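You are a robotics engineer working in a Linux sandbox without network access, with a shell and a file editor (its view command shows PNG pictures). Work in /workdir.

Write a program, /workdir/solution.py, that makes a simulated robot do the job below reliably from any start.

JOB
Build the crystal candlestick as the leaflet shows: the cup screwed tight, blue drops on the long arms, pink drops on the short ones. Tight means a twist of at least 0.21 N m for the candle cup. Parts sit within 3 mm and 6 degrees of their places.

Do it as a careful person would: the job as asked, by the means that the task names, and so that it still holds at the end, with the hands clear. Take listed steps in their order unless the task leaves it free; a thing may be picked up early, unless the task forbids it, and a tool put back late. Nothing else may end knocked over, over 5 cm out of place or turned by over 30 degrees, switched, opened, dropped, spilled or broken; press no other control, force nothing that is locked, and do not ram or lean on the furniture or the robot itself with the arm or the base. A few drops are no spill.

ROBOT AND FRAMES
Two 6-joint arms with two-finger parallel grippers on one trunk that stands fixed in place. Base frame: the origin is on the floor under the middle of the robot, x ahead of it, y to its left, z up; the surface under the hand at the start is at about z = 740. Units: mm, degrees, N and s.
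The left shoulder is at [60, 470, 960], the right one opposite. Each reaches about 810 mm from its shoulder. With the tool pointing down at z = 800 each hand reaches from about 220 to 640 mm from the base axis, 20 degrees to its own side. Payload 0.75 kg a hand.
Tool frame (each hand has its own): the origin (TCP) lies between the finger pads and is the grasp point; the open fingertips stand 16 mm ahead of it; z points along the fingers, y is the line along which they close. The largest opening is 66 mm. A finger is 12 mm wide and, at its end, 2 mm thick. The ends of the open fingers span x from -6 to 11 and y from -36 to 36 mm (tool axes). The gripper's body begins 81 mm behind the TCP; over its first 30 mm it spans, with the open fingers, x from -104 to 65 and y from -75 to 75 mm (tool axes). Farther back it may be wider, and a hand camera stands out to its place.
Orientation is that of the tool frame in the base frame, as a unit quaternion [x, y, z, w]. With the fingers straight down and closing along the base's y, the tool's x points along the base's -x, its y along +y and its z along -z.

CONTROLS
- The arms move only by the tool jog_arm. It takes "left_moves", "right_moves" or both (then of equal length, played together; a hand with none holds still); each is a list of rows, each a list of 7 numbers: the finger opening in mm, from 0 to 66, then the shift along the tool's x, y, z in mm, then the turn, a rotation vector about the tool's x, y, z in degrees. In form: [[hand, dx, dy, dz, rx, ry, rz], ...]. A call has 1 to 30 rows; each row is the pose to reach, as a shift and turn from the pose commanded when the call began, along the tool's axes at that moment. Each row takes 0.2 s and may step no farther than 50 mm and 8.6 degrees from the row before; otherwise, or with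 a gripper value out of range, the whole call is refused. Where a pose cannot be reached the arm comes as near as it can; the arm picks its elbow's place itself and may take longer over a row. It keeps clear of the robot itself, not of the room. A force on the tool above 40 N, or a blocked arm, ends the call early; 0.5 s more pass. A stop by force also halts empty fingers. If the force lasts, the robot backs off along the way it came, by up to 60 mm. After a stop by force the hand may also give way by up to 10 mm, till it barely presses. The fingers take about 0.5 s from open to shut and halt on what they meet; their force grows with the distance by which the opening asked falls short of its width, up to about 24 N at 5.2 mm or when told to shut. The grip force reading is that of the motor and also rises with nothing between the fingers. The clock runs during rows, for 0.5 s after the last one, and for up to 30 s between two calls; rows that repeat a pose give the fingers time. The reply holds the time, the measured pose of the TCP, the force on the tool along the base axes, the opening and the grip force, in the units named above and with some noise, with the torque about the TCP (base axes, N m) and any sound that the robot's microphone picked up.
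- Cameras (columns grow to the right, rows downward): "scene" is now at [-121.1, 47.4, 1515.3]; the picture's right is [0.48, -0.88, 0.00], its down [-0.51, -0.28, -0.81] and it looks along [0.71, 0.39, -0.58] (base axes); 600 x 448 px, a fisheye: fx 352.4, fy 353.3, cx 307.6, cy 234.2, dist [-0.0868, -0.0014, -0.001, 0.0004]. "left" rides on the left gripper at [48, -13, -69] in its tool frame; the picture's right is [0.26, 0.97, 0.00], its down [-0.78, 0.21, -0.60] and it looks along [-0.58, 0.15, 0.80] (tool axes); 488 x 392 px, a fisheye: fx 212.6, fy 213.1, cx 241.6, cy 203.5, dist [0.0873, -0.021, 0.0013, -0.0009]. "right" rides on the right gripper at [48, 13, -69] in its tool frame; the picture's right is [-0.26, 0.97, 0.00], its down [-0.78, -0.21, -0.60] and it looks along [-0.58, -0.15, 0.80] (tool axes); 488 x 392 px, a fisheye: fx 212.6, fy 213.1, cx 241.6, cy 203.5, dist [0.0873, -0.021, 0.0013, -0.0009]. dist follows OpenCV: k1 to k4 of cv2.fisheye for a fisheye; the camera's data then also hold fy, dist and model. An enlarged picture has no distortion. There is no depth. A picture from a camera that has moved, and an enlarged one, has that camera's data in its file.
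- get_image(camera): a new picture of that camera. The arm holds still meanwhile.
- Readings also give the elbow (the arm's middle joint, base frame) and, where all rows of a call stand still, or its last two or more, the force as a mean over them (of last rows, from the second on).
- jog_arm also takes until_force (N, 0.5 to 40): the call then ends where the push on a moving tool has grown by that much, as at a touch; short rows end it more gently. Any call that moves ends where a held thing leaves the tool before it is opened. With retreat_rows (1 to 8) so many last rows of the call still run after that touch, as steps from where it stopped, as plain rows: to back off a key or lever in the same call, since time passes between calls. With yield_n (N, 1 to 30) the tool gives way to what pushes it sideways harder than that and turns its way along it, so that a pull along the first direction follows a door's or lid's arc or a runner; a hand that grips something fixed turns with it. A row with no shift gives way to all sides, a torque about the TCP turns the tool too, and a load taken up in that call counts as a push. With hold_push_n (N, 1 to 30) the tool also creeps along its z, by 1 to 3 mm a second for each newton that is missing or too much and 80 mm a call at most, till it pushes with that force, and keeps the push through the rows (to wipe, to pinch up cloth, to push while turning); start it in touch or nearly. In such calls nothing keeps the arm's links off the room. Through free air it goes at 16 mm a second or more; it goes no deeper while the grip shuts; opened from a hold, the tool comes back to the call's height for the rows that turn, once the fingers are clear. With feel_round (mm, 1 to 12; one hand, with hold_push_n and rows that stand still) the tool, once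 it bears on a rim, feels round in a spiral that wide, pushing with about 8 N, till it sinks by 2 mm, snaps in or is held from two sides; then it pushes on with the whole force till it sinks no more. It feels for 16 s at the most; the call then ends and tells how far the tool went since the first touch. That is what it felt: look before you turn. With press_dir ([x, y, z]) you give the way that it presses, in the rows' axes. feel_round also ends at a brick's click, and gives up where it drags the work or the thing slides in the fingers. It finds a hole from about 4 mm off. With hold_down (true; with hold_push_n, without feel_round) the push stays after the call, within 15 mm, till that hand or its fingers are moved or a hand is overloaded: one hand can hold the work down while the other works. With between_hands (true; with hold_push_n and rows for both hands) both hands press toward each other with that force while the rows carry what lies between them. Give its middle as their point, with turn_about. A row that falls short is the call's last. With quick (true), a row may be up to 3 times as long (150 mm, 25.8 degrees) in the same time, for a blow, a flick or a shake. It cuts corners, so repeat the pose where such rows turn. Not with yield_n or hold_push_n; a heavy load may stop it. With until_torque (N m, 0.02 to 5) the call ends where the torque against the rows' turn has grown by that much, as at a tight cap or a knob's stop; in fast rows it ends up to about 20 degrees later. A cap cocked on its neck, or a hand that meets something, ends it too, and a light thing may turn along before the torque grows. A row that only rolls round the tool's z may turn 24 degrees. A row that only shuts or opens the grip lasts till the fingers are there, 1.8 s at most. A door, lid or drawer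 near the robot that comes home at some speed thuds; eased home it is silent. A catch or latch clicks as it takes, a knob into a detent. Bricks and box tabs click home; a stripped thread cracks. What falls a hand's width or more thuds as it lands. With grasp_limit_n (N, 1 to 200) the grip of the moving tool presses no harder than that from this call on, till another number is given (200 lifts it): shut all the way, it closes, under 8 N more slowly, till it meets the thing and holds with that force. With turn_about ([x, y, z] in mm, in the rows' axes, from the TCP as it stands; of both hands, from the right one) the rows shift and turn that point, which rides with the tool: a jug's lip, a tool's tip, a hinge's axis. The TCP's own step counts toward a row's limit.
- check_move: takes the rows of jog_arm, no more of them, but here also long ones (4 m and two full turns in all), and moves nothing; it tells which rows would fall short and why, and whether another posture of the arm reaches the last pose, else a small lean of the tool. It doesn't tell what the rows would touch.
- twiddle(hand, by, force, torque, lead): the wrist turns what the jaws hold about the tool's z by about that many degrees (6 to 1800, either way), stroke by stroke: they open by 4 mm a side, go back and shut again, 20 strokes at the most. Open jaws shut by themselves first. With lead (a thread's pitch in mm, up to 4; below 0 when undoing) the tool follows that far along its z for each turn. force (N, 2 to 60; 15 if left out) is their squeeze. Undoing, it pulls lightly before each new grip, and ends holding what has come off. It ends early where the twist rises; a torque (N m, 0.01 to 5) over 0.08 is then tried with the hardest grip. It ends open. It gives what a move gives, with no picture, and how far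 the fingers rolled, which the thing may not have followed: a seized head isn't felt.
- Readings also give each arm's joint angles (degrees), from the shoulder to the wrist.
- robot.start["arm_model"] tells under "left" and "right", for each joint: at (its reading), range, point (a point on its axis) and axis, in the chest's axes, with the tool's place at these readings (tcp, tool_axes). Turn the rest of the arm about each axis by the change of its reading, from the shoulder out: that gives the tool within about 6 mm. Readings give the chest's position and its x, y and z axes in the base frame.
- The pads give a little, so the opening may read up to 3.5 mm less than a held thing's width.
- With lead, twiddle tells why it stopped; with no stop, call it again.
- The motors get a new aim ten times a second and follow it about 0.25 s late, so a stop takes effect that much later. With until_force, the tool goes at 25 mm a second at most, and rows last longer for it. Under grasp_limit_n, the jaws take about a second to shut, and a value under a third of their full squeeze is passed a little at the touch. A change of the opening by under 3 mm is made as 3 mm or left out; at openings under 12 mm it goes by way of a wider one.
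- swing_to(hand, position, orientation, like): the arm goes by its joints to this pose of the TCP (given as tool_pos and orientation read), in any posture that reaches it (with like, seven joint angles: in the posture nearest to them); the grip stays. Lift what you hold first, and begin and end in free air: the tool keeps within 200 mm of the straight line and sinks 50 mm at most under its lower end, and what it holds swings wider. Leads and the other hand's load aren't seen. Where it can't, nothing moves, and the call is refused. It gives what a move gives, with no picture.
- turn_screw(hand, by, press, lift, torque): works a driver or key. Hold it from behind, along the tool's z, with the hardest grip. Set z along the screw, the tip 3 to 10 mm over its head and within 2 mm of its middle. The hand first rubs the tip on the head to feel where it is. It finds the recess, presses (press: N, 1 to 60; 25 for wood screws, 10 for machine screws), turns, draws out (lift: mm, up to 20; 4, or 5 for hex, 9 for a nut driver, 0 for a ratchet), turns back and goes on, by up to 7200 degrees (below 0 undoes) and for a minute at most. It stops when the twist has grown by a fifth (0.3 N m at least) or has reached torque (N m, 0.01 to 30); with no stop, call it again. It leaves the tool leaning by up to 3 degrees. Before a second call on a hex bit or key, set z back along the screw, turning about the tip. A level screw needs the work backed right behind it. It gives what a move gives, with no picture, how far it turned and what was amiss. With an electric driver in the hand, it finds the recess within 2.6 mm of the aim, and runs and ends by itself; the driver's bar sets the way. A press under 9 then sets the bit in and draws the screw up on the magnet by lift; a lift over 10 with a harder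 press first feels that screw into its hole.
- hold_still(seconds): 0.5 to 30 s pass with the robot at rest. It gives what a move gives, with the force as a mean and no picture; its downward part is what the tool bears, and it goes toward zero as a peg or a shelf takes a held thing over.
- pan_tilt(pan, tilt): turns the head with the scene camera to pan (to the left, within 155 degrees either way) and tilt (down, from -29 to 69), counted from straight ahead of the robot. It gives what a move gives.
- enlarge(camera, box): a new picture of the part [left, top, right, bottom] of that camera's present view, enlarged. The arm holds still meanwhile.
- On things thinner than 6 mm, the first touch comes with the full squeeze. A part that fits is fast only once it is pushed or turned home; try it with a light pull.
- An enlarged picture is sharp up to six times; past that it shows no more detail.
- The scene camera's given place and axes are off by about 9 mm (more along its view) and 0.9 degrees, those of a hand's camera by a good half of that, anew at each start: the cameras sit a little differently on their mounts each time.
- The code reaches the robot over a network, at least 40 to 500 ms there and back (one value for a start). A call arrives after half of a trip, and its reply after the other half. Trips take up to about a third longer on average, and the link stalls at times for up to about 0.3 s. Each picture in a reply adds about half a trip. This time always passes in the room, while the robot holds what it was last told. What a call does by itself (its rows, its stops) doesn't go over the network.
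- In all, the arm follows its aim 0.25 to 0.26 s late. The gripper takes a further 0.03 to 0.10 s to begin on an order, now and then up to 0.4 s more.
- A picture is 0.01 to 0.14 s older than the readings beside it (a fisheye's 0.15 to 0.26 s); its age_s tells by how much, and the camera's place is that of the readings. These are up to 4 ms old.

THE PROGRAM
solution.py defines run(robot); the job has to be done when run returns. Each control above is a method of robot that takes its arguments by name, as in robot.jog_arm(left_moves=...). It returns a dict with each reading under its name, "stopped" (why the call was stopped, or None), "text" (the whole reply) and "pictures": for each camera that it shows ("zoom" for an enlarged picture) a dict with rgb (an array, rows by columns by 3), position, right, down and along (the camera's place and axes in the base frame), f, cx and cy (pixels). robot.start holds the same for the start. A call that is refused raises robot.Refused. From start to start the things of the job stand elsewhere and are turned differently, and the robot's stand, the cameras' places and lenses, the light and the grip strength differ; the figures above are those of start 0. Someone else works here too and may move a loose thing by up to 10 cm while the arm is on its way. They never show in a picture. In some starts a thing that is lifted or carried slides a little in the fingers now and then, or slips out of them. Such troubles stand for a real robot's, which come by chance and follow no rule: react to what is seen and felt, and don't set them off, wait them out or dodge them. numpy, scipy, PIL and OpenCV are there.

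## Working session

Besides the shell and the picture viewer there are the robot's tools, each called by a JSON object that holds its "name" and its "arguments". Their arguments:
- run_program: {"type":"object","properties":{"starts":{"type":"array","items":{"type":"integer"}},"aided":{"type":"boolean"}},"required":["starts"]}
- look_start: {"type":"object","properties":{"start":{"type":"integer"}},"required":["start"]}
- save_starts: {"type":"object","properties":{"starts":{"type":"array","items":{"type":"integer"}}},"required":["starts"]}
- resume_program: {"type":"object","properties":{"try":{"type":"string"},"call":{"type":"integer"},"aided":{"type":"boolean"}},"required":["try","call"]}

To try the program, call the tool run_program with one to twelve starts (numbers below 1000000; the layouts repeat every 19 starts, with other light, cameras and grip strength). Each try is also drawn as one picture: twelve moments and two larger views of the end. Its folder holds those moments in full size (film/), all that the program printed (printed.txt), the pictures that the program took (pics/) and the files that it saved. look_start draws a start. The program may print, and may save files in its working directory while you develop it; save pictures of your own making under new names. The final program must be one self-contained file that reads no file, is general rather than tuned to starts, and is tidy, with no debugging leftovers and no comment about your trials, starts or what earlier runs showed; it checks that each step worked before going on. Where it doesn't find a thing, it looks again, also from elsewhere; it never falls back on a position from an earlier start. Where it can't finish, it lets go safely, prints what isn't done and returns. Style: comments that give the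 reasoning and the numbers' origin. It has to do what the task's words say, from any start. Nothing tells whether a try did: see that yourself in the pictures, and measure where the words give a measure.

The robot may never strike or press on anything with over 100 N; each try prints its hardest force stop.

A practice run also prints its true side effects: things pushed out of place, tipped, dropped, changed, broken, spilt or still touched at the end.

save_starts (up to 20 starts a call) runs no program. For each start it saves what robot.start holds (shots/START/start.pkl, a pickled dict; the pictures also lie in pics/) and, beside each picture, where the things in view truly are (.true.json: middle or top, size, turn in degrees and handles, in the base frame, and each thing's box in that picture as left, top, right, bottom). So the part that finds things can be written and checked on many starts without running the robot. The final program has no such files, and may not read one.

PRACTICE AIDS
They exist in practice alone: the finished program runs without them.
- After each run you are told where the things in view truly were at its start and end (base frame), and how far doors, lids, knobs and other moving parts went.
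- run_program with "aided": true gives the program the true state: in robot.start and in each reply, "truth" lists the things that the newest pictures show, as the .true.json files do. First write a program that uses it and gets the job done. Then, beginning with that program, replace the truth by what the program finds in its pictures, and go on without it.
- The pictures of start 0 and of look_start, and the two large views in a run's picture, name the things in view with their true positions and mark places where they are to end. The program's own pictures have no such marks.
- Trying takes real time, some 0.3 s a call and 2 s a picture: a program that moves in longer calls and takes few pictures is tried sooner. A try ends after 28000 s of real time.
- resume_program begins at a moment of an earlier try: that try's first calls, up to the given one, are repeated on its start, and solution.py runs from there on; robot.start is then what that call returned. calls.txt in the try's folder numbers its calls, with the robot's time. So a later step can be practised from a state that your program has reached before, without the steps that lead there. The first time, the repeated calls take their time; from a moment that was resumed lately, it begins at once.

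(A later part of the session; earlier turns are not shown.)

```bash
cd /workdir && cat src/i_job.py
```

```text
# ---------------------------------------------------------------- the leaflet's steps

# Heights over the table of a part's underside: where it first meets the candlestick, and where
# it comes to sit. The cup stops on its thread's first turn, 4 mm over the crown's hub.
CUP_SEAT = CROWN_SEAT + HUB_HEIGHT
MEETS = {'round bead': STEM_TOP, 'long bead': STEM_TOP, 'crown': STEM_TOP, 'cup': STEM_TOP,
         'candle': CUP_SEAT + 31}
SEAT = {'round bead': COLLAR_TOP, 'long bead': COLLAR_TOP + 42, 'crown': CROWN_SEAT,
        'cup': CUP_SEAT + 4, 'candle': CUP_SEAT + 14}
STEM_END = lathe([(8, 110), (8, STEM_TOP)], 4)
PITCH = 1.0
ON_HOOK = spread([1.5, 1.5, 0.5], 3)      # doubt about a drop just hung
BEFORE_HOOK = 30, 20      # where a ring starts for its hook: this far beyond it and this high
# Each turn of the candlestick shakes the drops inward by some 0.2 mm. They are hung that much
# farther out for each turn that they have ahead, about four for the blue and one for the pink.
CREEP = {'blue': 0.8, 'pink': 0.2}
# N m: a little over the 0.21 asked for, and so much over it that one reading leaves no doubt.
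TIGHT, AMPLY_TIGHT = 0.22, 0.27


def on_hook(colour, hook, beyond=-8.0, height=-4.5, flip=0.0):
    """A drop's pose in the crown's frame, its ring's centre that far beyond the arm's end and that
    high. Left out, they give the middle of the notch, where the ring rests on the arm."""
    outward = hook * 45 * DEG
    return upright((ARM_LENGTH[colour] + beyond) * level(outward)
                   + (height + RING_RADIUS - DROP_HEIGHT[colour]) * Z, outward + flip)


def hanging_cost(hand, colour, crown, hook, flip, grip, points, least=CLEARANCE):
    """The cost of bringing a drop to this hook with this grip, and of leaving it there."""
    seated, before = (crown.pose @ on_hook(colour, hook, *where, flip) for where in ((-8, -4), BEFORE_HOOK))
    if PLATFORM.distance(before[:3, 3]) < 25:
        return np.inf
    return pose_cost(hand, [seated @ grip, before @ grip, backed(seated @ grip, 45)], points,
                     opening_for(colour), least)


class Job(Bench):

    def __init__(self, robot):
        super().__init__(robot)
        self.tightened, self.drops_checked = 0.0, False

    def place_foot(self):
        foot = self.part('foot')
        if foot.missing:
            raise Setback('the foot is nowhere to be seen')
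        self.site, in_way = building_site(self.world, self.table)
        for thing in in_way:
            self.set_aside(thing)
        if level_distance(self.site, foot.place) > 5:
            goals = turned(self.site)
            hand = self.fetch(foot, goals, 15)
            if not hand:
                raise Setback('the foot is out of reach')
            self.set_down(hand, goals)

    def foot_placed(self):
        return self.site is not None and (self.part('long bead').built_in or
                                          level_distance(self.part('foot').place, self.site) < 25)

    def sight_candlestick(self, hand, turned=False):
        """Finds it by the crown once that is on."""
        foot, crown = self.part('foot'), self.part('crown')
        foot.loosen(LEFT_ALONE)
        if not crown.built_in:
            return self.sight(hand, foot)
        picture = hand.picture_of(crown, margin=5 + 20 * turned)
        # Even with long and short arms mixed up, over half of the crown's outline fits.
        if not turned and self.world.fit(picture, crown, 0.8):
            return
        poses = [upright(foot.place, foot.yaw + angle * DEG) for angle in range(-45, 45, 10)]
        _, pose = self.world.best_fit(picture, crown, poses, LET_GO + LEFT_ALONE, 0.6, foot)
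        if pose is None:
            raise Setback('the candlestick is not where it was')
        # Quarter turns leave the crown alike; the drops that hang on it tell them apart.
        drops = [thing for thing in self.world.things if thing.parent is crown]
        merits = {}
        for yaw in heading(pose[:, 0]) + np.arange(4) * 90 * DEG:
            expected = np.cos(yaw - heading(poses[4][:, 0]))
            foot.put(upright(on_table(pose)[:3, 3], yaw), LET_GO)
            merits[yaw] = 0.2 * expected + sum(self.world.colour_share(picture, d) for d in drops)
        DBG.say('   quarters', np.array(list(merits.values())), 'off by', wrapped(max(merits, key=merits.get) - heading(poses[4][:, 0])) / DEG - 5)  #D
        foot.put(upright(foot.place, max(merits, key=merits.get)), LET_GO)
        self.world.fit(picture, crown)

    def mount(self, kind):
        """Puts a bead, the crown, the cup or the candle onto the candlestick from above."""
        thing, foot = self.part(kind), self.part('foot')
        top, seat = MEETS[kind], SEAT[kind]
        # The stem's end would reach the gripper's body before the round bead is quite down.
        lowest = seat + 16 * (kind == 'round bead')
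        goals = turned(foot.place + lowest * Z, 90 if kind == 'crown' else 15, foot.yaw)
        hand = self.fetch(thing, goals, top + 30 - lowest)
        if not hand:
            return self.set_aside(thing)    # to where it can be taken better next time
        DBG.step('bring', thing.kind)  #D
        yaw = heading(self.choose_goal(hand, goals, top + 30 - lowest)[:, 0]) - foot.yaw
        hand.seat = upright(seat * Z, yaw), foot
        for attempt in range(5):
            # After two misses the aim itself is in doubt, so it is then tried round about.
            self.aim_at_stem(hand, yaw, top, lowest, 1.6 * (attempt > 1) * level(attempt * 120 * DEG))
            if self.lower(hand, top, lowest):
                break
            hand.move(shifted(hand.tool, (top + 15 + TABLE - thing.place[2]) * Z), 0.3, learn=False)
        else:
            raise Setback(f'the {kind} does not go into its place')
        self.let_go(hand, upright(seat * Z, thing.yaw - foot.yaw),
                    spread(0.3, [0.3, 0.3, 1.5]), foot)
        hand.move(shifted(hand.tool, (top + 35 - lowest) * Z))
        self.sight_candlestick(hand)
        self.confirm(hand, thing)

    def aim_at_stem(self, hand, yaw, top, lowest, shift):
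        """Looks at the stem past the part, from two heights, and ends 6 mm over it."""
        thing, foot, crown = hand.held, self.part('foot'), self.part('crown')

        def tool(height, shift=0.0):
            return upright(foot.place + height * Z + shift, foot.yaw + yaw) @ inverse(thing.own)

        aside = -level(heading(tool(top)[:, 0]))
        aside *= next((share for share in (1, 0.7, 0.4)
                       if np.isfinite(strain(hand, tool(top + 30, 30 * share * aside), 3))), 0)
        self.reach(hand, tool(top + 30, 30 * aside))
        self.check_hold(hand)
        self.sight_candlestick(hand)
        self.choose_goal(hand, [tool(lowest) @ thing.own], top + 12 - lowest)
        hand.move(tool(top + 12, 20 * aside))
        hand.look(*((crown,) if crown.built_in else (foot, STEM_END)))
        hand.look(thing)
        hand.move(tool(top + 6, shift), 0.3)
        hand.look(crown if crown.built_in else foot)
        hand.settle(tool(top + 6, shift), 0.7)
        DBG.mark(self, 'over ' + thing.kind)  #D

    def lower(self, hand, top, lowest):
        """Straight down in stages; False if the part stays up."""
        thing, foot = hand.held, self.part('foot')
        start = shifted(hand.tool_at(hand.wanted), (TABLE - thing.place[2]) * Z)
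        for height in sorted({max(lowest, top - 7), max(lowest, top - 20), lowest}, reverse=True):
            hand.move(shifted(start, height * Z), 0.12 if height > top - 25 else 0.3, learn=False)
            last = height == lowest and thing.kind != 'round bead'
            if last or thing.place[2] > TABLE + height + 3:
                hand.press(3, 4)
            DBG.say('   down to', height, 'is at', thing.place - foot.place, hand.reply[hand.name + '_contact_force'], DBG.rel(self, thing))  #D
            if thing.place[2] > TABLE + height + (1.8 if thing.kind == 'cup' else 4):
                return False
        return True

    def grip_cup(self, roll):
        """Grips the cup from straight above, with the wrist wound to this angle."""
        cup = self.part('cup')

        def tool(hand, rise, roll):
            q = hand.joints_to(upright(cup.place + rise * Z) @ grip_pose('cup', 0, 0))
            return hand.tool_at(np.r_[q[:5], MIRROR[hand.name] * roll])

        hand = self.nearer_hand(cup.place)
        if np.linalg.norm(hand.tool[:3, 3] - cup.place) > 45:
            hand.grip = opening_for('cup')
            self.reach(hand, tool(hand, 55, 0))
            self.sight_candlestick(hand)
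            hand.move(tool(hand, 0, 0))
        hand.roll(roll - MIRROR[hand.name] * hand.wanted[5], 22 * DEG)
        self.sight_candlestick(hand)
        hand.move(tool(hand, 0, roll), 0.3)
        hand.settle(tool(hand, 0, roll), 0.8)
        hand.fingers(0)
        if not hand.grips(GRIPS['cup'][2]):
            raise Setback(f'the fingers shut to {hand.opening:.0f} mm on the cup')
        return hand

    def leave_cup(self, hand):
        hand.fingers(opening_for('cup'))
        hand.move(backed(hand.tool, 55), learn=False)

    def screw_cup(self):
        """Runs the cup down in long strokes, then tightens it in small steps.

        By its own weight the foot holds only some 0.13 N m, so the hand bears down on it as it
        turns: with 3 to 6 N, since from about 9 N the fingers slide down the cup.
        """
        cup, foot = self.part('cup'), self.part('foot')
        for _ in range(9):
            hand = self.grip_cup(-150 * DEG)
            hand.press(2)
            seated = hand.roll(300 * DEG, 6 * DEG, until_torque=0.1)['stopped']
            DBG.say('   stroke', hand.q[5] / DEG, DBG.rel(self, cup))  #D
            cup.base = upright(max(CUP_SEAT, cup.base[2, 3] - PITCH * 300 / 360) * Z)
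            if seated:
                break
            hand.fingers(opening_for('cup'))
        self.leave_cup(hand)
        cup.base = upright(CUP_SEAT * Z)
        DBG.mark(self, 'seated')  #D
        for attempt in range(8):
            hand = self.grip_cup((20 * attempt - 90) * DEG)
            hand.press(3.5 + 0.4 * attempt)
            most = 0.0
            for _ in range(16):
                hand.roll(2 * DEG, DEG)
                twist = hand.twist()
                most = max(most, twist)
                if most >= AMPLY_TIGHT or (most > 0.1 and twist < most - 0.08):
                    break
            DBG.say('   tightened', most, DBG.rel(self, cup))  #D
            self.leave_cup(hand)
            self.tightened = max(self.tightened, most)
            if most >= AMPLY_TIGHT:
                return
        if self.tightened < TIGHT:
            raise Setback('the cup does not get tight')

    def turn_candlestick(self, angle):
        """By the cup and clockwise, which can only tighten it. With most of the weight taken up,
        the foot turns more easily than the cup does between the fingers."""
        DBG.step('turn by', angle / DEG)  #D
        foot, hand = self.part('foot'), self.grip_cup(-angle / 2)
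        before = hand.q[5]
        hand.press(-4)
        DBG.say('   lifted', DBG.rel(self, foot))  #D
        hand.roll(angle + 2 * DEG, 3 * DEG)
        DBG.say('   turned', DBG.rel(self, foot), hand.twist())  #D
        foot.put(upright(foot.place, foot.yaw - abs(hand.q[5] - before)), LET_GO)
        hand.press(1)
        self.leave_cup(hand)
        self.sight_candlestick(hand, turned=True)

    def way_to_hang(self, drop, hooks):
        """The best (cost, hand, grip, hook, flip) to bring this drop to one of the hooks."""
        crown, points, best = self.part('crown'), self.world.obstacles([drop]), (np.inf,)
        for cost, hand, grip in ways_to_take(self.hands, drop):
            for hook, flip in itertools.product(hooks, (0, np.pi)):
                total = cost + hanging_cost(hand, drop.kind, crown, hook, flip, grip, points)
                if total < best[0]:
                    best = total, hand, grip, hook, flip
        return best

    def turn_for(self, drop, best_way):
        """First turns the candlestick if that makes the best way much easier; returns that way."""
        foot = self.part('foot')
        if best_way()[0] > 3:
            stood, costs = foot.base, {}
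            for angle in np.arange(0, 290, 15) * DEG:
                foot.base = nudged(stood, np.r_[0, 0, 0, -angle * Z])
                costs[angle] = best_way()[0] + angle / 2 + (angle > 0)
            foot.base = stood
            if min(costs, key=costs.get):
                self.turn_candlestick(min(costs, key=costs.get))
        cost, *way = best_way()
        if np.isinf(cost) and not drop.lies:
            raise Setback(f'the hook of the {drop.name} is out of reach')
        DBG.mark(self, 'drop cost %.1f' % cost)  #D
        return way

    def hang(self, colour):
        """Hangs the nearest drop of this colour."""
        drops = [drop for drop in self.world.all(colour) if not (drop.built_in or drop.missing)]
        if not drops:
            raise Setback(f'no {colour} drop is to be seen')
        drop = min(drops, key=lambda drop: (not drop.lies, drop.place[0]))
        taken = [round(heading(other.own[:3, 3]) / (45 * DEG)) % 8
                 for other in self.world.all(colour) if other.built_in]
        hooks = [hook for hook in range(colour == 'pink', 8, 2) if hook not in taken]
        way = self.turn_for(drop, partial(self.way_to_hang, drop, hooks))
        if not way:
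            return self.set_aside(drop)     # to where it can be taken better next time
        hand, grip, hook, flip = way
        self.take(hand, drop, grip)
        hand.move(shifted(hand.tool, 32 * Z), 0.25)
        self.thread(hand, hook, flip)
        self.release_drop(hand, on_hook(colour, hook, flip=flip))
        self.centre_drop(hand, drop, grip, CREEP[colour])

    def release_drop(self, hand, seat):
        DBG.say('   threaded', DBG.rel(self, hand.held))  #D
        hand.move(shifted(hand.tool_at(hand.wanted), -8 * Z), 0.1, learn=False)
        self.let_go(hand, seat, ON_HOOK, self.part('crown'))
        hand.move(backed(hand.tool, 45), 0.3)

    def centre_drop(self, hand, drop, grip, lead=0.0):
        """Shifts a hanging drop till it is that far outward of its notch's middle.

        The ring can slide along the notch by 4 mm either way; all else gravity sets right.
        """
        seat = drop.base
        for attempt in range(4):
            off = self.measure_hanging(hand, drop)[0] - lead
            if (abs(off) < 1.6 and lean_of(drop.pose) < 5 * DEG) or attempt == 3:
                return
            outward = level(heading(drop.place - self.part('foot').place))
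            self.take(hand, drop, grip)
            lifted = shifted(hand.tool, 7 * Z)
            hand.move(lifted, 0.12)
            hand.settle(shifted(lifted, -off * outward), 0.6)
            self.release_drop(hand, seat)

    def stray_drops(self):
        """Measures all drops from two sides; returns those near the limits of 3 mm and 6 degrees."""
        crown = self.part('crown')
        hand, seen = self.nearer_hand(crown.place), set()
        drops = [thing for thing in self.world.things if thing.parent is crown]
        for drop in drops:
            drop.put(drop.base, ON_HOOK, crown)
        for tool in varied(hand, viewpoints(hand, crown.place, 110), 3):
            self.reach(hand, tool)
            self.sight_candlestick(hand)
            seen.update(drop for drop in drops if self.look_at_hook(hand, drop, drop.base, False))
        for drop in drops:
            if drop not in seen:
                self.confirm(hand, drop)
            DBG.say('   inspected', drop.kind, drop in seen, self.off_seat(drop, drop.base, drop.pivot), self.creep(drop), lean_of(drop.pose) / DEG, DBG.rel(self, drop))  #D
        return [drop for drop in drops
                if np.linalg.norm(self.creep(drop)) > 2.3 or lean_of(drop.pose) > 5 * DEG]

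    def way_to_shift(self, drop):
        """The best (cost, hand, grip) to take a drop that hangs."""
        return min(ways_to_take(self.hands, drop), key=lambda way: way[0], default=(np.inf,))

    def check_drops(self):
        """Turning the candlestick shakes the drops that already hang, so all are looked over."""
        for _ in range(3):
            strays = self.stray_drops()
            if not strays:
                break
            for drop in strays:
                hand, grip = self.turn_for(drop, partial(self.way_to_shift, drop))
                hand.grip = opening_for(drop.kind)
                self.reach(hand, backed(drop.pose @ grip, 45))
                drop.put(drop.base, ON_HOOK, drop.parent)
                self.centre_drop(hand, drop, grip)
        self.drops_checked = True

    def off_seat(self, drop, seat, point):
        """How far this point of the drop lies outward, sideways and up from where it belongs."""
        crown = self.part('crown')
        off = carry(inverse(crown.pose) @ drop.pose, point) - carry(seat, point)
        return off @ turn(heading(seat[:3, 3]) * Z)

    def creep(self, drop):
        """The like for the middle of a hanging drop."""
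        return self.off_seat(drop, drop.base, DROP_HEIGHT[drop.kind] / 2 * Z)

    def look_at_hook(self, hand, drop, seat, whole=True):
        """The whole crown, then arm and drop in one picture, so that the camera's errors cancel."""
        crown = self.part('crown')
        if whole:
            self.part('foot').loosen(LEFT_ALONE / 4)
            hand.look(crown)
        around = carry(inverse(drop.pose) @ crown.pose @ seat, lathe([(20, DROP_HEIGHT[drop.kind])], 4))
        picture = hand.picture_of(drop, np.vstack([HULLS[drop.kind].corners, around]))
        return self.world.fit(picture, crown) and self.world.fit(picture, drop)

    def thread(self, hand, hook, flip):
        """Brings the ring over the arm's end post, and ends with it 8 mm over its seat."""
        crown, drop = self.part('crown'), hand.held
        seat = on_hook(drop.kind, hook, flip=flip)

        def tool(beyond, height):
            return crown.pose @ on_hook(drop.kind, hook, beyond, height, flip) @ inverse(drop.own)

        for _ in range(3):
            self.reach(hand, tool(*BEFORE_HOOK))
            hand.seat = seat, crown
            self.check_hold(hand)
            self.sight_candlestick(hand)
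            if np.isinf(hanging_cost(hand, drop.kind, crown, hook, flip, inverse(drop.own),
                                     self.world.obstacles(), BAREST)):
                raise Setback(f'the {drop.name} has to be taken anew')
            if np.linalg.norm(between(hand.tool, tool(*BEFORE_HOOK)) / spread(10, 6)) > 1:
                continue
            # The ring clears the arm's end post, 8 mm high, with its centre 4 mm up.
            hand.move(tool(10, 4), 0.3)
            self.look_at_hook(hand, drop, seat)
            hand.settle(tool(10, 4), 1.0)
            DBG.say('   before', DBG.rel(self, drop))  #D
            outside = hand.tool
            hand.move(tool(-8, 4), 0.12)
            drop.loosen(IN_FINGERS)
            if (self.look_at_hook(hand, drop, seat)
                    and (abs(self.off_seat(drop, seat, drop.pivot) - 8.5 * Z) < [4.5, 4.5, 5]).all()):
                hand.settle(tool(-8, 3), 0.8, 3)
                return
            DBG.say('   NOT THREADED', self.off_seat(drop, seat, drop.pivot), DBG.rel(self, drop))  #D
            hand.move(outside, 0.12)
            hand.move(tool(*BEFORE_HOOK), 0.3)
        raise Setback(f'the {drop.name} does not go onto its hook')

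    def measure_hanging(self, hand, drop):
        """Its creep. The hand that hung it looks along the arm, so it also looks from across."""
        ring = carry(drop.pose, drop.pivot)
        outward = level(heading(ring - self.part('foot').place))

        def along_arm(tool):
            ray = carry(tool, hand.mount[:3, 3]) - ring
            return abs(ray @ outward) / np.linalg.norm(ray)

        seen = self.look_at_hook(hand, drop, drop.base)
        for tool in sorted(viewpoints(hand, ring, 85), key=along_arm)[:1]:
            self.reach(hand, tool)
            seen = self.look_at_hook(hand, drop, drop.base) or seen
        if not seen:
            self.confirm(hand, drop)
        DBG.say('   released', self.creep(drop), self.off_seat(drop, drop.base, drop.pivot), lean_of(drop.pose) / DEG, DBG.rel(self, drop))  #D
        return self.creep(drop)

    def steps(self):
        """For each step: its name, whether it is done, and how it is done."""
        yield 'find the parts', self.table is not None, self.find_all
        yield 'stand the foot within reach', self.foot_placed(), self.place_foot
        for kind in ('round bead', 'long bead', 'crown', 'cup'):
            yield f'put on the {kind}', self.part(kind).built_in, partial(self.mount, kind)
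        yield 'screw the cup tight', self.tightened >= TIGHT, self.screw_cup
        for colour, number in itertools.product(DROP_HEIGHT, range(1, 5)):
            hung = sum(drop.built_in for drop in self.world.all(colour))
            yield f'hang {colour} drop {number}', hung >= number, partial(self.hang, colour)
        yield 'look the drops over', self.drops_checked, self.check_drops
        yield 'put in the candle', self.part('candle').built_in, partial(self.mount, 'candle')
        yield 'take the hands away', all(hand.parked for hand in self.hands), self.overview

    def open_steps(self):
        return [(name, step) for name, done, step in self.steps() if not done]

    def attempt(self, name, action):
        try:
            action()
        except (Setback, self.robot.Refused, np.linalg.LinAlgError) as why:
            print(f'Could not {name}: {why}.')
            DBG.step('SETBACK', name, why)  #D
            return False
        return True

    def build(self):
        """Always takes the first step that is not done, and each seven times at the most."""
        tries = Counter()
        while self.open_steps():
            name, step = self.open_steps()[0]
            tries[name] += 1
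            if tries[name] > 7:
                break
            DBG.mark(self, name)  #D
            if not (self.attempt(name, step)
                    or any(self.attempt('clear the hands', partial(self.recover, anyhow))
                           for anyhow in (False, False, False, True, True))):
                break
        DBG.final(self)  #D
        if self.open_steps():
            print('Not done:', ', '.join(name for name, _ in self.open_steps()))
        else:
            print(f'The candlestick is built; the cup took {self.tightened:.2f} N m.')


def run(robot):
    robot = DBG.start(robot)  #D
    Job(robot).build()
```

```bash
cd /workdir && cat lg.sh && grep -n "SABOTAGE\|FELL" runs/033_start44/printed.txt | head; awk '/SETBACK put on the cup the cup has slipped/{f=1} f' runs/033_start44/printed.txt | cut -c1-220 | head -70; cat src/z_dbg.py
```

```text
#!/bin/bash
# lg.sh RUN [from-pattern] : short log
f=$(ls -d /workdir/runs/$1* | head -1)/log.txt
if [ -n "$2" ]; then sed -n "/$2/,/${3:-ZZZZ}/p" $f; else cat $f; fi | sed -e 's/ col [0-9.]*//' -e 's/  */ /g' -e 's/found //' -e 's/ n[0-9][0-9]* / /' | cut -c1-${W:-150}
class DBG:  #D
    ims=[]; quiet=False; save=False; n=0; tag=''  #D
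    log=None  #D
    @classmethod  #D
    def out(c,*a,**k):  #D
        if c.save and not c.log: c.log=open('log.txt','w')  #D
        print(*a,file=c.log,flush=True)  #D
    @classmethod  #D
    def say(c,*a):  #D
        c.out(*[np.round(x,1) if isinstance(x,(np.ndarray,float)) and not (isinstance(x,float) and abs(x)<1) else x for x in a],flush=True)  #D
    @classmethod  #D
    def fit(c,pic,thing,o,found,good,L):  #D
        if 'miss' not in L or len(o)<20:  #D
            if not c.quiet: c.out('   fit',pic.camera.name,thing.kind,'too few',len(o))  #D
            return  #D
        if c.quiet==2 or (pic.camera.name=='scene' and c.save and L['doubt'][0,0]>100): return  #D
        c.n+=1  #D
        if c.save: import pickle; h=pic.camera; c.fits.append(dict(n=c.n,pic=c.pics,kind=thing.kind,cam=h.name,eye=h.eye,pose=thing.pose,white=h.white,held=bool(thing.hand),tool=getattr(h,'tool',None),w=getattr(h,'opening',0),truth=c.truth)); c.n%5 or pickle.dump(c.fits,open('fits.pkl','wb'))  #D
        if not c.quiet: c.out('   fit#%d %s %s n%d found %.2f col %.2f mah %.1f %s'%(c.n,pic.camera.name,thing.kind,len(o),found,o.colour_share(),L['pull']@L['twist'],'' if good else 'REJECTED'),(L['twist']/[1,1,1,DEG,DEG,DEG]).round(1),c.true(thing) if good and thing.kind!='fingers' else '')  #D
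        im=np.ascontiguousarray((np.clip(pic.rgb[...,::-1]*.8,0,1)**.8*255).astype(np.uint8))  #D
        for p,e,k,b in zip(o.pixels,L['miss'],L['contrast'],o.blur): cv2.circle(im,tuple(np.round(p*8).astype(int)),7,(0,255,0) if abs(e)<2*b and k>.04 else (0,0,255),-1,cv2.LINE_AA,3)  #D
        cv2.putText(im,'%d %s %.2f %s'%(c.n,thing.kind,found,'' if good else 'NO'),(4,40),0,.8,(255,0,255),2)  #D
        if c.save: cv2.imwrite('f%03d.jpg'%c.n,im)  #D
        else: c.ims.append(im)  #D
    moves=[]; fits=[]; pics=0  #D
    @classmethod  #D
    def move(c,h,before,n,o):  #D
        import pickle  #D
        c.moves.append(dict(side=h.name,before=before,q=h.q,aim=h.aim,wanted=h.wanted,way=h.way.copy(),n=n,o=o,payload=h.payload,F=h.reply[h.name+'_contact_force'],T=h.reply[h.name+'_ft_torque'],clock=h.reply['clock'],w=h.opening))  #D
        if h.reply['stopped']: c.out('      call',o,'STOP:',h.reply['stopped'],'F',h.reply[h.name+'_contact_force'],'T',h.reply[h.name+'_ft_torque'],[(k,v) for k,v in h.reply.items() if k[:4] not in('left','righ','text','trut','pict','cloc','stop','ches','head')])  #D
        if c.save and len(c.moves)%10==0: pickle.dump(c.moves,open('moves.pkl','wb'))  #D
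    truth=None  #D
    KIND={'candlestick foot':'foot','round stem bead':'round bead','long stem bead':'long bead','hook crown':'crown','candle':'candle','long prism drop':'blue','short prism drop':'pink','candle cup':'cup','drop holder':'holder'}  #D
    @classmethod  #D
    def final(c,job):  #D
        import pickle; c.step('END'); pickle.dump(c.fits,open('fits.pkl','wb')); pickle.dump(c.moves,open('moves.pkl','wb'))  #D
        if c.truth: [c.say('   final',t.kind,c.rel(job,t)) for t in job.world.things if t.built_in]  #D
    @classmethod  #D
    def start(c,robot):  #D
        import time  #D
        c.save=True; np.set_printoptions(suppress=True,linewidth=200,precision=2); c.calls=c.clock=0  #D
        class R:  #D
            def __getattr__(s,n):  #D
                f=getattr(robot,n)  #D
                if n in('start','Refused'): return f  #D
                def g(**k):  #D
                    r=f(**k); c.calls+=1; c.pics+=n=='enlarge'; c.truth=r.get('truth') or c.truth; c.clock=r.get('clock',getattr(c,'clock',0)); return r  #D
                return g  #D
        c.raw=R(); return c.raw  #D
    @classmethod  #D
    def step(c,*a):  #D
        c.say('== call %d t %.0f'%(c.calls,c.clock),*a)  #D
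    @classmethod  #D
    def mark(c,job,name,number=None):  #D
        import pickle  #D
        c.step('MARK',name,number); G=globals()  #D
        class P(pickle.Pickler):  #D
            def persistent_id(s,o): return 'robot' if o is job.robot else 'NOWHERE' if o is NOWHERE else o.__name__ if isinstance(o,type) and G.get(o.__name__) is o else None  #D
        for h in job.hands: h.reply={k:v for k,v in h.reply.items() if k not in('pictures','arm_model')}  #D
        for h in job.hands+[job.head]: h.lens=dict(h.lens,rgb=np.zeros(h.lens['rgb'].shape[:2]+(0,),np.uint8))  #D
        P(open('ck%d.pkl'%c.calls,'wb')).dump((job,number,c.calls))  #D
    @classmethod  #D
    def load(c,robot,data):  #D
        import pickle,io,zlib,base64  #D
        G=globals()  #D
        class U(pickle.Unpickler):  #D
            def persistent_load(s,n): return robot if n=='robot' else G[n]  #D
        job,number,c.calls=U(io.BytesIO(zlib.decompress(base64.b64decode(data)))).load(); c.clock=0  #D
        return job,number  #D
    @classmethod  #D
    def rel(c,job,t):  #D
        if not c.truth: return ''  #D
        c.raw.get_image(camera='scene'); m=[u for u in c.truth if c.KIND.get(u['name'])==t.kind]; f=[u for u in c.truth if c.KIND.get(u['name'])=='foot']  #D
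        if not m or not f: return 'TRUE unseen'  #D
        u=min(m,key=lambda u:np.linalg.norm(u['centre']-carry(t.pose,[0,0,u['size'][2]/2]))); f=f[0]; d=np.array(u['centre'])-f['centre']; z=u['centre'][2]-740  #D
        if t.kind in DROP_HEIGHT: d=np.array(u['centre'])-np.mean([v['centre'] for v in c.truth if c.KIND.get(v['name']) in('crown','cup')] or [f['centre']],0)  #D
        if t.kind in DROP_HEIGHT: return 'TRUE r-L %.1f off %.1f ringz %.1f yaw %.0f tilt %s/%s'%(np.hypot(*d[:2])-ARM_LENGTH[t.kind],wrapped(heading(d)-f['yaw']*DEG,45*DEG)*np.hypot(*d[:2]),z+u['size'][2]/2-140,wrapped(u['yaw']-f['yaw'],45),u['tilt'],f['tilt'])  #D
        return 'TRUE %s z %.1f yaw %.0f tilt %s/%s foot %s %.0f'%(d[:2],z-u['size'][2]/2,wrapped(u['yaw']-f['yaw'],360),u['tilt'],f['tilt'],f['centre'][:2],f['yaw'])  #D
    @classmethod  #D
    def true(c,t):  #D
        m=[u for u in c.truth or [] if c.KIND.get(u['name'])==('holder' if 'holder' in t.kind else t.kind)]  #D
        if not m: return ''  #D
        p=carry(t.pose,[0,0,m[0]['size'][2]/2]); u=min(m,key=lambda u:np.linalg.norm(u['centre']-p))  #D
        return ' err %s yaw %.0f tilt %.0f/%s'%((p-u['centre']).round(1),wrapped(t.yaw/DEG-u['yaw'],90),lean_of(t.pose)/DEG,u['tilt'])  #D
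```

```bash
cd /workdir && ls runs/033_start44 | head -30; ls runs/033_start44 | wc -l; ls runs/033_start44/film
```

```text
calls.txt
ck0.pkl
ck114.pkl
ck125.pkl
ck154.pkl
ck177.pkl
ck191.pkl
ck213.pkl
ck234.pkl
ck245.pkl
ck272.pkl
ck285.pkl
ck296.pkl
ck314.pkl
ck327.pkl
ck338.pkl
ck56.pkl
ck72.pkl
ck96.pkl
f001.jpg
f002.jpg
f003.jpg
f004.jpg
f005.jpg
f006.jpg
f007.jpg
f008.jpg
f009.jpg
f010.jpg
f011.jpg
299
00_0s.png
01_50s.png
02_92s.png
03_137s.png
04_191s.png
05_248s.png
06_346s.png
07_439s.png
08_503s.png
09_592s.png
10_693s.png
11_694s.png
```

```bash
cd /workdir && W=170 ./lg.sh 033_start44 "SETBACK put on the cup the cup has slipped" | head -75; grep -n "FELL" runs/033_start44/log.txt | cut -c1-200
```

```text
== call 259 t 475 SETBACK put on the cup the cup has slipped out
 fit#155 scene foot 0.99 mah 0.9 [-1.4 2. 8.5 0.1 -0.1 -0. ] err [-3.2 2.3 -0.5] yaw 0 tilt 0/0
 fit#156 scene candle 1.00 mah 0.5 [-0.3 0.7 6.3 -0.1 1.8 1.8] err [0.6 2.2 0.6] yaw 38 tilt 0/0
 fit#157 scene blue holder 0.96 mah 0.1 [-0.3 -0.4 -2.4 0. 0. 0. ] err [-38.1 103. -0. ] yaw 20 tilt 0/0
 fit#158 scene pink holder 1.00 mah 0.2 [-1.2 -0.8 -5.1 -0. -0. -0. ] err [-1.9 1.6 0. ] yaw -0 tilt 0/0
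survey cup 0.71 [353. -5. 740.]
== call 265 t 486 search cup
 fit#159 right cup 0.35 mah 13.5 REJECTED [-4.3 1.2 -1.1 0.5 4.6 -3.7] 
 fit#160 right cup 0.70 mah 2.1 [ -0.3 -11.9 11.8 -0.3 -2.2 1.5] err [-7.6 -6.1 -0.5] yaw -1 tilt 0/180
 tried cup fit_standing [360. -10. 740.] 0.7
 fit#161 right cup 0.73 mah 5.0 [ 0.7 -13.8 31.9 -1. 4. -4.2] err [-3.4 0.9 -1.9] yaw 18 tilt 88/180
 fit#162 right cup 0.63 mah 6.7 [ 1.4 -14.4 33.1 7.6 2.1 1.8] err [-4.6 0.4 -0.6] yaw 36 tilt 98/180
 fit#163 right cup 0.53 mah 2.1 [ 2.6 -6.1 11.7 0.5 -9.6 -1.1] err [-5.7 -0.7 -1.4] yaw 41 tilt 91/180
 fit#164 right cup 0.66 mah 3.3 [ 0. -14. 21.6 -1.6 -2. -0.6] err [-5.4 -5.1 -1.7] yaw 7 tilt 89/180
 fit#165 right cup 0.81 mah 7.4 [ -0.6 -16.5 34.2 -2.8 -9.3 7.2] err [-2. -2.4 -1.9] yaw -16 tilt 88/180
 fit#166 right cup 0.51 mah 3.2 [-2.3 -5.2 20.5 -1.2 9.2 4.3] err [ 4.4 -0.5 -2.7] yaw -43 tilt 81/180
 fit#167 right cup 0.58 mah 3.8 [ 4.7 -15.1 17.8 3.7 -5. 3.4] err [-7.6 -2.2 -1.7] yaw -38 tilt 89/180
 fit#168 right cup 0.31 mah 3.8 REJECTED [ -8.5 -4.9 -2.5 0.2 -12.9 12. ] 
 fit#169 right cup 0.90 mah 21.5 [ 1.2 -4.7 7.9 23.8 28.6 -17.5] err [ 0.9 3.1 -4.1] yaw -21 tilt 70/180
 fit#170 right cup 0.90 mah 9.2 [ 0.6 -3.1 5.9 20.6 8.2 -4.3] err [ 0.7 2.8 -4. ] yaw -32 tilt 70/180
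 fit#171 right cup 0.94 mah 8.3 [ -0. -3.1 5.8 17.3 -12.1 4.4] err [ 0.6 2.8 -3.9] yaw -31 tilt 71/180
 fit#172 right cup 0.97 mah 21.5 [ -0.2 -5.7 13.8 17.9 -31.8 16.2] err [ 1.3 4.5 -4.2] yaw -40 tilt 69/180
 fit#173 right cup 0.60 mah 9.8 [ -8.7 -13.1 12.4 3.2 23.5 -11.5] err [-3.2 -9.1 -1.2] yaw -10 tilt 93/180
 fit#174 right cup 0.49 mah 8.0 REJECTED [ 2.1 -19.2 18.8 0.9 15.5 -0.4] 
 fit#175 right cup 0.50 mah 1.7 [ 4.2 3.3 -16.1 3.3 3.3 3.4] err [-10.1 0.3 -0.7] yaw 1 tilt 96/180
 tried cup fit_lying [360. -10. 740.] 0.87
survey cup 0.87 [373. 8. 746.]
 fit#176 right cup 0.94 mah 0.4 [-0.4 -2. 1.6 0.1 -1.6 -1.1] err [ 0.6 3.5 -4.2] yaw -36 tilt 69/180
 fit#177 right cup 0.63 mah 16.2 [ 0.3 -10.2 9.3 -0.3 -2.5 1.7] err [-7.8 -6.1 -0.5] yaw 9 tilt 0/180
 tried cup fit_standing [360. -10. 740.] 0.57
 fit#178 right cup 0.39 mah 9.3 REJECTED [ 0.5 -1.2 4.1 -6.9 11.5 -22. ] 
 fit#179 right cup 0.53 mah 5.9 [-0.1 -3.1 8.6 1.4 12.8 -4.3] err [-3. -0.8 -1.9] yaw -25 tilt 91/180
 fit#180 right cup 0.44 mah 3.9 REJECTED [ 1.2 -3.4 8.2 -4.1 3.4 2.8] 
 fit#181 right cup 0.53 mah 4.7 [ 2.5 -3.6 8.2 -0.5 -6.3 6.9] err [-3.8 -0.5 -2.1] yaw -31 tilt 89/180
 fit#182 right cup 0.44 mah 7.2 REJECTED [ 1.7 -1.7 4.8 -10.7 -9.8 17.1] 
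 fit#183 right cup 0.37 mah 8.2 REJECTED [ 2.1 -0.6 13.2 -1.6 11.7 12. ] 
 fit#184 right cup 0.37 mah 4.7 REJECTED [ -2.3 -2.7 -2.2 -2.4 -11.9 -8.1] 
 fit#185 right cup 0.37 mah 5.9 REJECTED [-2.3 -4.9 2.1 10.1 1.4 11.9] 
 fit#186 right cup 0.71 mah 13.9 [ 2.1 -1.5 2.5 15. 28.4 -13.5] err [ 0.5 3.4 -3.2] yaw -39 tilt 77/180
 fit#187 right cup 0.74 mah 3.4 [ 1.4 -0.9 2.4 11.7 8. -3.6] err [ 0.3 3.5 -3. ] yaw -38 tilt 79/180
 fit#188 right cup 0.70 mah 2.2 [ 1. -0.9 2.3 7.4 -8.5 1.1] err [-0.1 3.5 -2.7] yaw -14 tilt 81/180
 fit#189 right cup 0.74 mah 11.1 [ 0.2 -1.2 1.9 4.8 -28.8 11.7] err [-0.3 3.5 -2.8] yaw -10 tilt 81/180
 fit#190 right cup 0.38 mah 8.1 REJECTED [ 3. -6.2 3.3 8.8 -1.2 -16.4] 
 fit#191 right cup 0.26 mah 1.2 REJECTED [-0.3 -4.3 -1.4 1.5 5.4 -2.8] 
 fit#192 right cup 0.22 mah 2.5 REJECTED [ 1.3 2. 5.7 -4.4 1.3 -10.5] 
 tried cup fit_lying [360. -10. 740.] 0.63
survey cup 0.63 [372. 8. 751.]
 fit#193 right cup 0.78 mah 0.2 [-0.1 -0.2 1. -0.9 -1.4 0.5] err [-0.1 3.5 -2.7] yaw -8 tilt 81/180
 fit#194 right cup 0.31 mah 8.5 REJECTED [ 1.8 2.5 -6.6 -0.5 -0.6 -0.6] 
== call 272 t 502 MARK put on the cup None
== call 272 t 502 take cup left tilt 80.0
 fit#195 left cup 0.24 mah 1.5 REJECTED [-0.6 -0.8 -1.9 0. -2.2 3.1] 
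 fit#196 left cup 0.34 mah 1.6 REJECTED [-0.2 -2.2 3.1 0.1 0.3 -0.4] 
== call 277 t 518 SETBACK put on the cup the cup is not where it was
 fit#197 scene foot 0.99 mah 0.8 [-1.3 1.4 9.1 0.1 -0. 0. ] err [-3.2 2.4 -0.5] yaw 0 tilt 0/0
 fit#198 scene cup 0.57 mah 7.0 [ -4.3 -4.1 -31.8 -0. -10.2 -10.5] err [-3.4 7.9 -2.7] yaw 6 tilt 81/180
 fit#199 scene candle 1.00 mah 0.2 [ 0.5 0.9 8.2 -0.1 0.4 0.4] err [0.6 1.8 0.6] yaw 37 tilt 0/0
 fit#200 scene blue holder 0.94 mah 0.0 [-0.1 -0.3 -0.5 -0. -0. -0. ] err [-37.8 102.9 -0. ] yaw 20 tilt 0/0
 fit#201 scene pink holder 0.97 mah 0.0 [-0.4 -0.5 -1.9 -0. 0.1 0.1] err [-1.6 1.4 0. ] yaw -0 tilt 0/0
== call 285 t 534 MARK put on the cup None
== call 285 t 534 take cup right tilt 65.0
 fit#202 right cup 0.26 mah 2.6 REJECTED [-3.9 -2.3 -0.5 0.6 -1.8 1.1] 
 fit#203 right cup 0.39 mah 5.9 REJECTED [-4.3 -1.7 -1.9 2.8 -9.1 5.9] 
== call 289 t 546 SETBACK put on the cup the cup is not where it was
 fit#204 scene foot 0.99 mah 0.8 [-1.4 1.5 9.6 0.1 0. 0. ] err [-3.2 2.3 -0.5] yaw 0 tilt 0/0
 fit#205 scene cup 0.53 mah 0.7 [ 0.4 -6.8 -33. -0. -2.1 -2.2] err [-3.9 7.6 -2.7] yaw 9 tilt 81/180
 fit#206 scene candle 1.00 mah 0.1 [ 0.3 1. 8.9 -0.1 -0.2 -0.2] err [0.6 1.8 0.6] yaw 38 tilt 0/0
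 fit#207 scene blue holder 0.97 mah 0.1 [0. 0.5 0.6 0. 0. 0.1] err [-38.2 103. -0. ] yaw 20 tilt 0/0
 fit#208 scene pink holder 1.00 mah 0.1 [-0.6 -0.3 -3. 0. -0. -0. ] err [-1.8 1.4 0. ] yaw -0 tilt 0/0
== call 296 t 560 MARK put on the cup None
== call 296 t 560 take cup right tilt 65.0
 fit#209 right cup 0.32 mah 5.5 REJECTED [-4.6 -1.9 -1.1 1.5 -4.7 3. ] 
 fit#210 right cup 0.42 mah 6.4 REJECTED [-4.9 -1.8 -1.5 3.2 -9.8 6.4] 
== call 300 t 571 SETBACK put on the cup the cup is not where it was
 fit#211 scene foot 1.00 mah 0.7 [-1.2 1.3 8.1 0.1 -0. 0. ] err [-3.3 2.3 -0.5] yaw 0 tilt 0/0
91:   FELL [([236.0, 207.0, 761.0], 158.0, 180)]
131:   FELL [([363.0, -318.0, 756.0], 119.0, 90)]
211:   FELL [([504.0, 283.0, 748.0], -67.0, 0)]
248:   FELL [([363.0, -8.0, 756.0], -102.0, 180)]
```

```bash
cd /workdir && grep -H "SETBACK" runs/02[6-9]*/log.txt runs/03[0-2]*/log.txt | cut -c1-170 | awk -F: '{print $1": "$2}' | sed 's/runs\///; s/\/log.txt//' | head -70; cat dev/slides.py | head -30
```

```text
026_start10: == call 186 t 258 SETBACK put on the long bead the long bead does not go into its place
026_start10: == call 198 t 271 SETBACK clear the hands row 1 steps farther than a row can; nothing moved
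026_start10: == call 198 t 271 SETBACK clear the hands row 1 steps farther than a row can; nothing moved
026_start10: == call 198 t 271 SETBACK clear the hands row 1 steps farther than a row can; nothing moved
026_start12: == call 110 t 177 SETBACK put on the round bead the foot is not where it was
026_start12: == call 444 t 683 SETBACK hang blue drop 2 the fingers shut to 0 mm on the blue drop
026_start12: == call 456 t 703 SETBACK hang blue drop 2 the blue drop is not where it was
026_start12: == call 466 t 721 SETBACK hang blue drop 2 the blue drop is not where it was
026_start12: == call 475 t 737 SETBACK hang blue drop 2 the blue drop is not where it was
026_start12: == call 484 t 752 SETBACK hang blue drop 2 the blue drop is not where it was
026_start18: == call 75 t 147 SETBACK put on the round bead there is no place to set the round bead aside
026_start18: == call 81 t 162 SETBACK put on the round bead there is no place to set the round bead aside
026_start18: == call 85 t 170 SETBACK put on the round bead there is no place to set the round bead aside
026_start18: == call 89 t 178 SETBACK put on the round bead there is no place to set the round bead aside
026_start18: == call 93 t 186 SETBACK put on the round bead there is no place to set the round bead aside
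026_start6: == call 152 t 252 SETBACK put on the crown the crown is not where it was
026_start8: == call 135 t 259 SETBACK put on the crown the crown is not where it was
028_start0: == call 175 t 285 SETBACK put on the crown the left arm was stopped
028_start13: == call 96 t 164 SETBACK stand the foot within reach the fingers shut to 0 mm on the foot
028_start13: == call 185 t 296 SETBACK put on the crown the fingers shut to 0 mm on the crown
028_start13: == call 199 t 318 SETBACK put on the crown the fingers shut to 0 mm on the crown
028_start13: == call 213 t 341 SETBACK put on the crown the fingers shut to 0 mm on the crown
028_start13: == call 227 t 363 SETBACK put on the crown the fingers shut to 0 mm on the crown
028_start13: == call 241 t 385 SETBACK put on the crown the fingers shut to 0 mm on the crown
030_start21: == call 63 t 107 SETBACK stand the foot within reach the cup is not where it was
030_start23: == call 113 t 190 SETBACK put on the long bead the left arm has not gone where it was sent
030_start23: == call 115 t 192 SETBACK clear the hands the left arm has not gone where it was sent
030_start23: == call 117 t 195 SETBACK clear the hands the left arm has not gone where it was sent
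030_start23: == call 119 t 198 SETBACK clear the hands the left arm has not gone where it was sent
030_start25: == call 73 t 129 SETBACK put on the round bead the round bead is not where it was
030_start26: == call 171 t 283 SETBACK put on the crown the crown is not where it was
030_start29: == call 204 t 360 SETBACK put on the cup the cup is not where it was
030_start30: == call 74 t 123 SETBACK stand the foot within reach the foot is not where it was
031_start23: == call 138 t 223 SETBACK put on the crown the fingers shut to 0 mm on the crown
032_start40: == call 87 t 144 SETBACK put on the round bead there is no place to set the round bead aside
032_start40: == call 93 t 167 SETBACK put on the round bead there is no place to set the round bead aside
032_start40: == call 97 t 184 SETBACK put on the round bead there is no place to set the round bead aside
032_start40: == call 101 t 200 SETBACK put on the round bead there is no place to set the round bead aside
032_start40: == call 105 t 216 SETBACK put on the round bead there is no place to set the round bead aside
032_start45: == call 110 t 190 SETBACK put on the round bead the left arm was stopped
032_start46: == call 73 t 149 SETBACK put on the round bead the round bead is not where it was
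032_start49: == call 120 t 193 SETBACK put on the long bead the long bead is not where it was
032_start50: == call 54 t 92 SETBACK stand the foot within reach the round bead is not where it was
032_start51: == call 58 t 97 SETBACK stand the foot within reach the long bead is not where it was
import sys
exec(open('/workdir/dev/lib.py').read())
# true motion of held things in the fingers, from the truth's tilt and the fitted own pose
for d in sorted(sum((glob.glob('/workdir/runs/%s*'%r) for r in sys.argv[1].split(',')),[]),key=lambda d:(d[:17],int(d.split('start')[-1]))):
    F=pickle.load(open(d+'/fits.pkl','rb')); o=[]; last={}
    for f in F: last[f['pic'],f['kind']]=f
    for f in last.values():
        if not f['held'] or f['kind'] not in GRIPS or f['tool'] is None: continue
        p=carry(inverse(f['tool'])@f['pose'],GRIPS[f['kind']][0]*Z)-GRIPS[f['kind']][1]*Z
        if np.linalg.norm(p)>4 or lean_of(f['pose'])>7*DEG: o.append('#%d %s %s %.0f'%(f['n'],f['kind'],p.round(),lean_of(f['pose'])/DEG))
    if o: print(d[14:],' | '.join(o))
```

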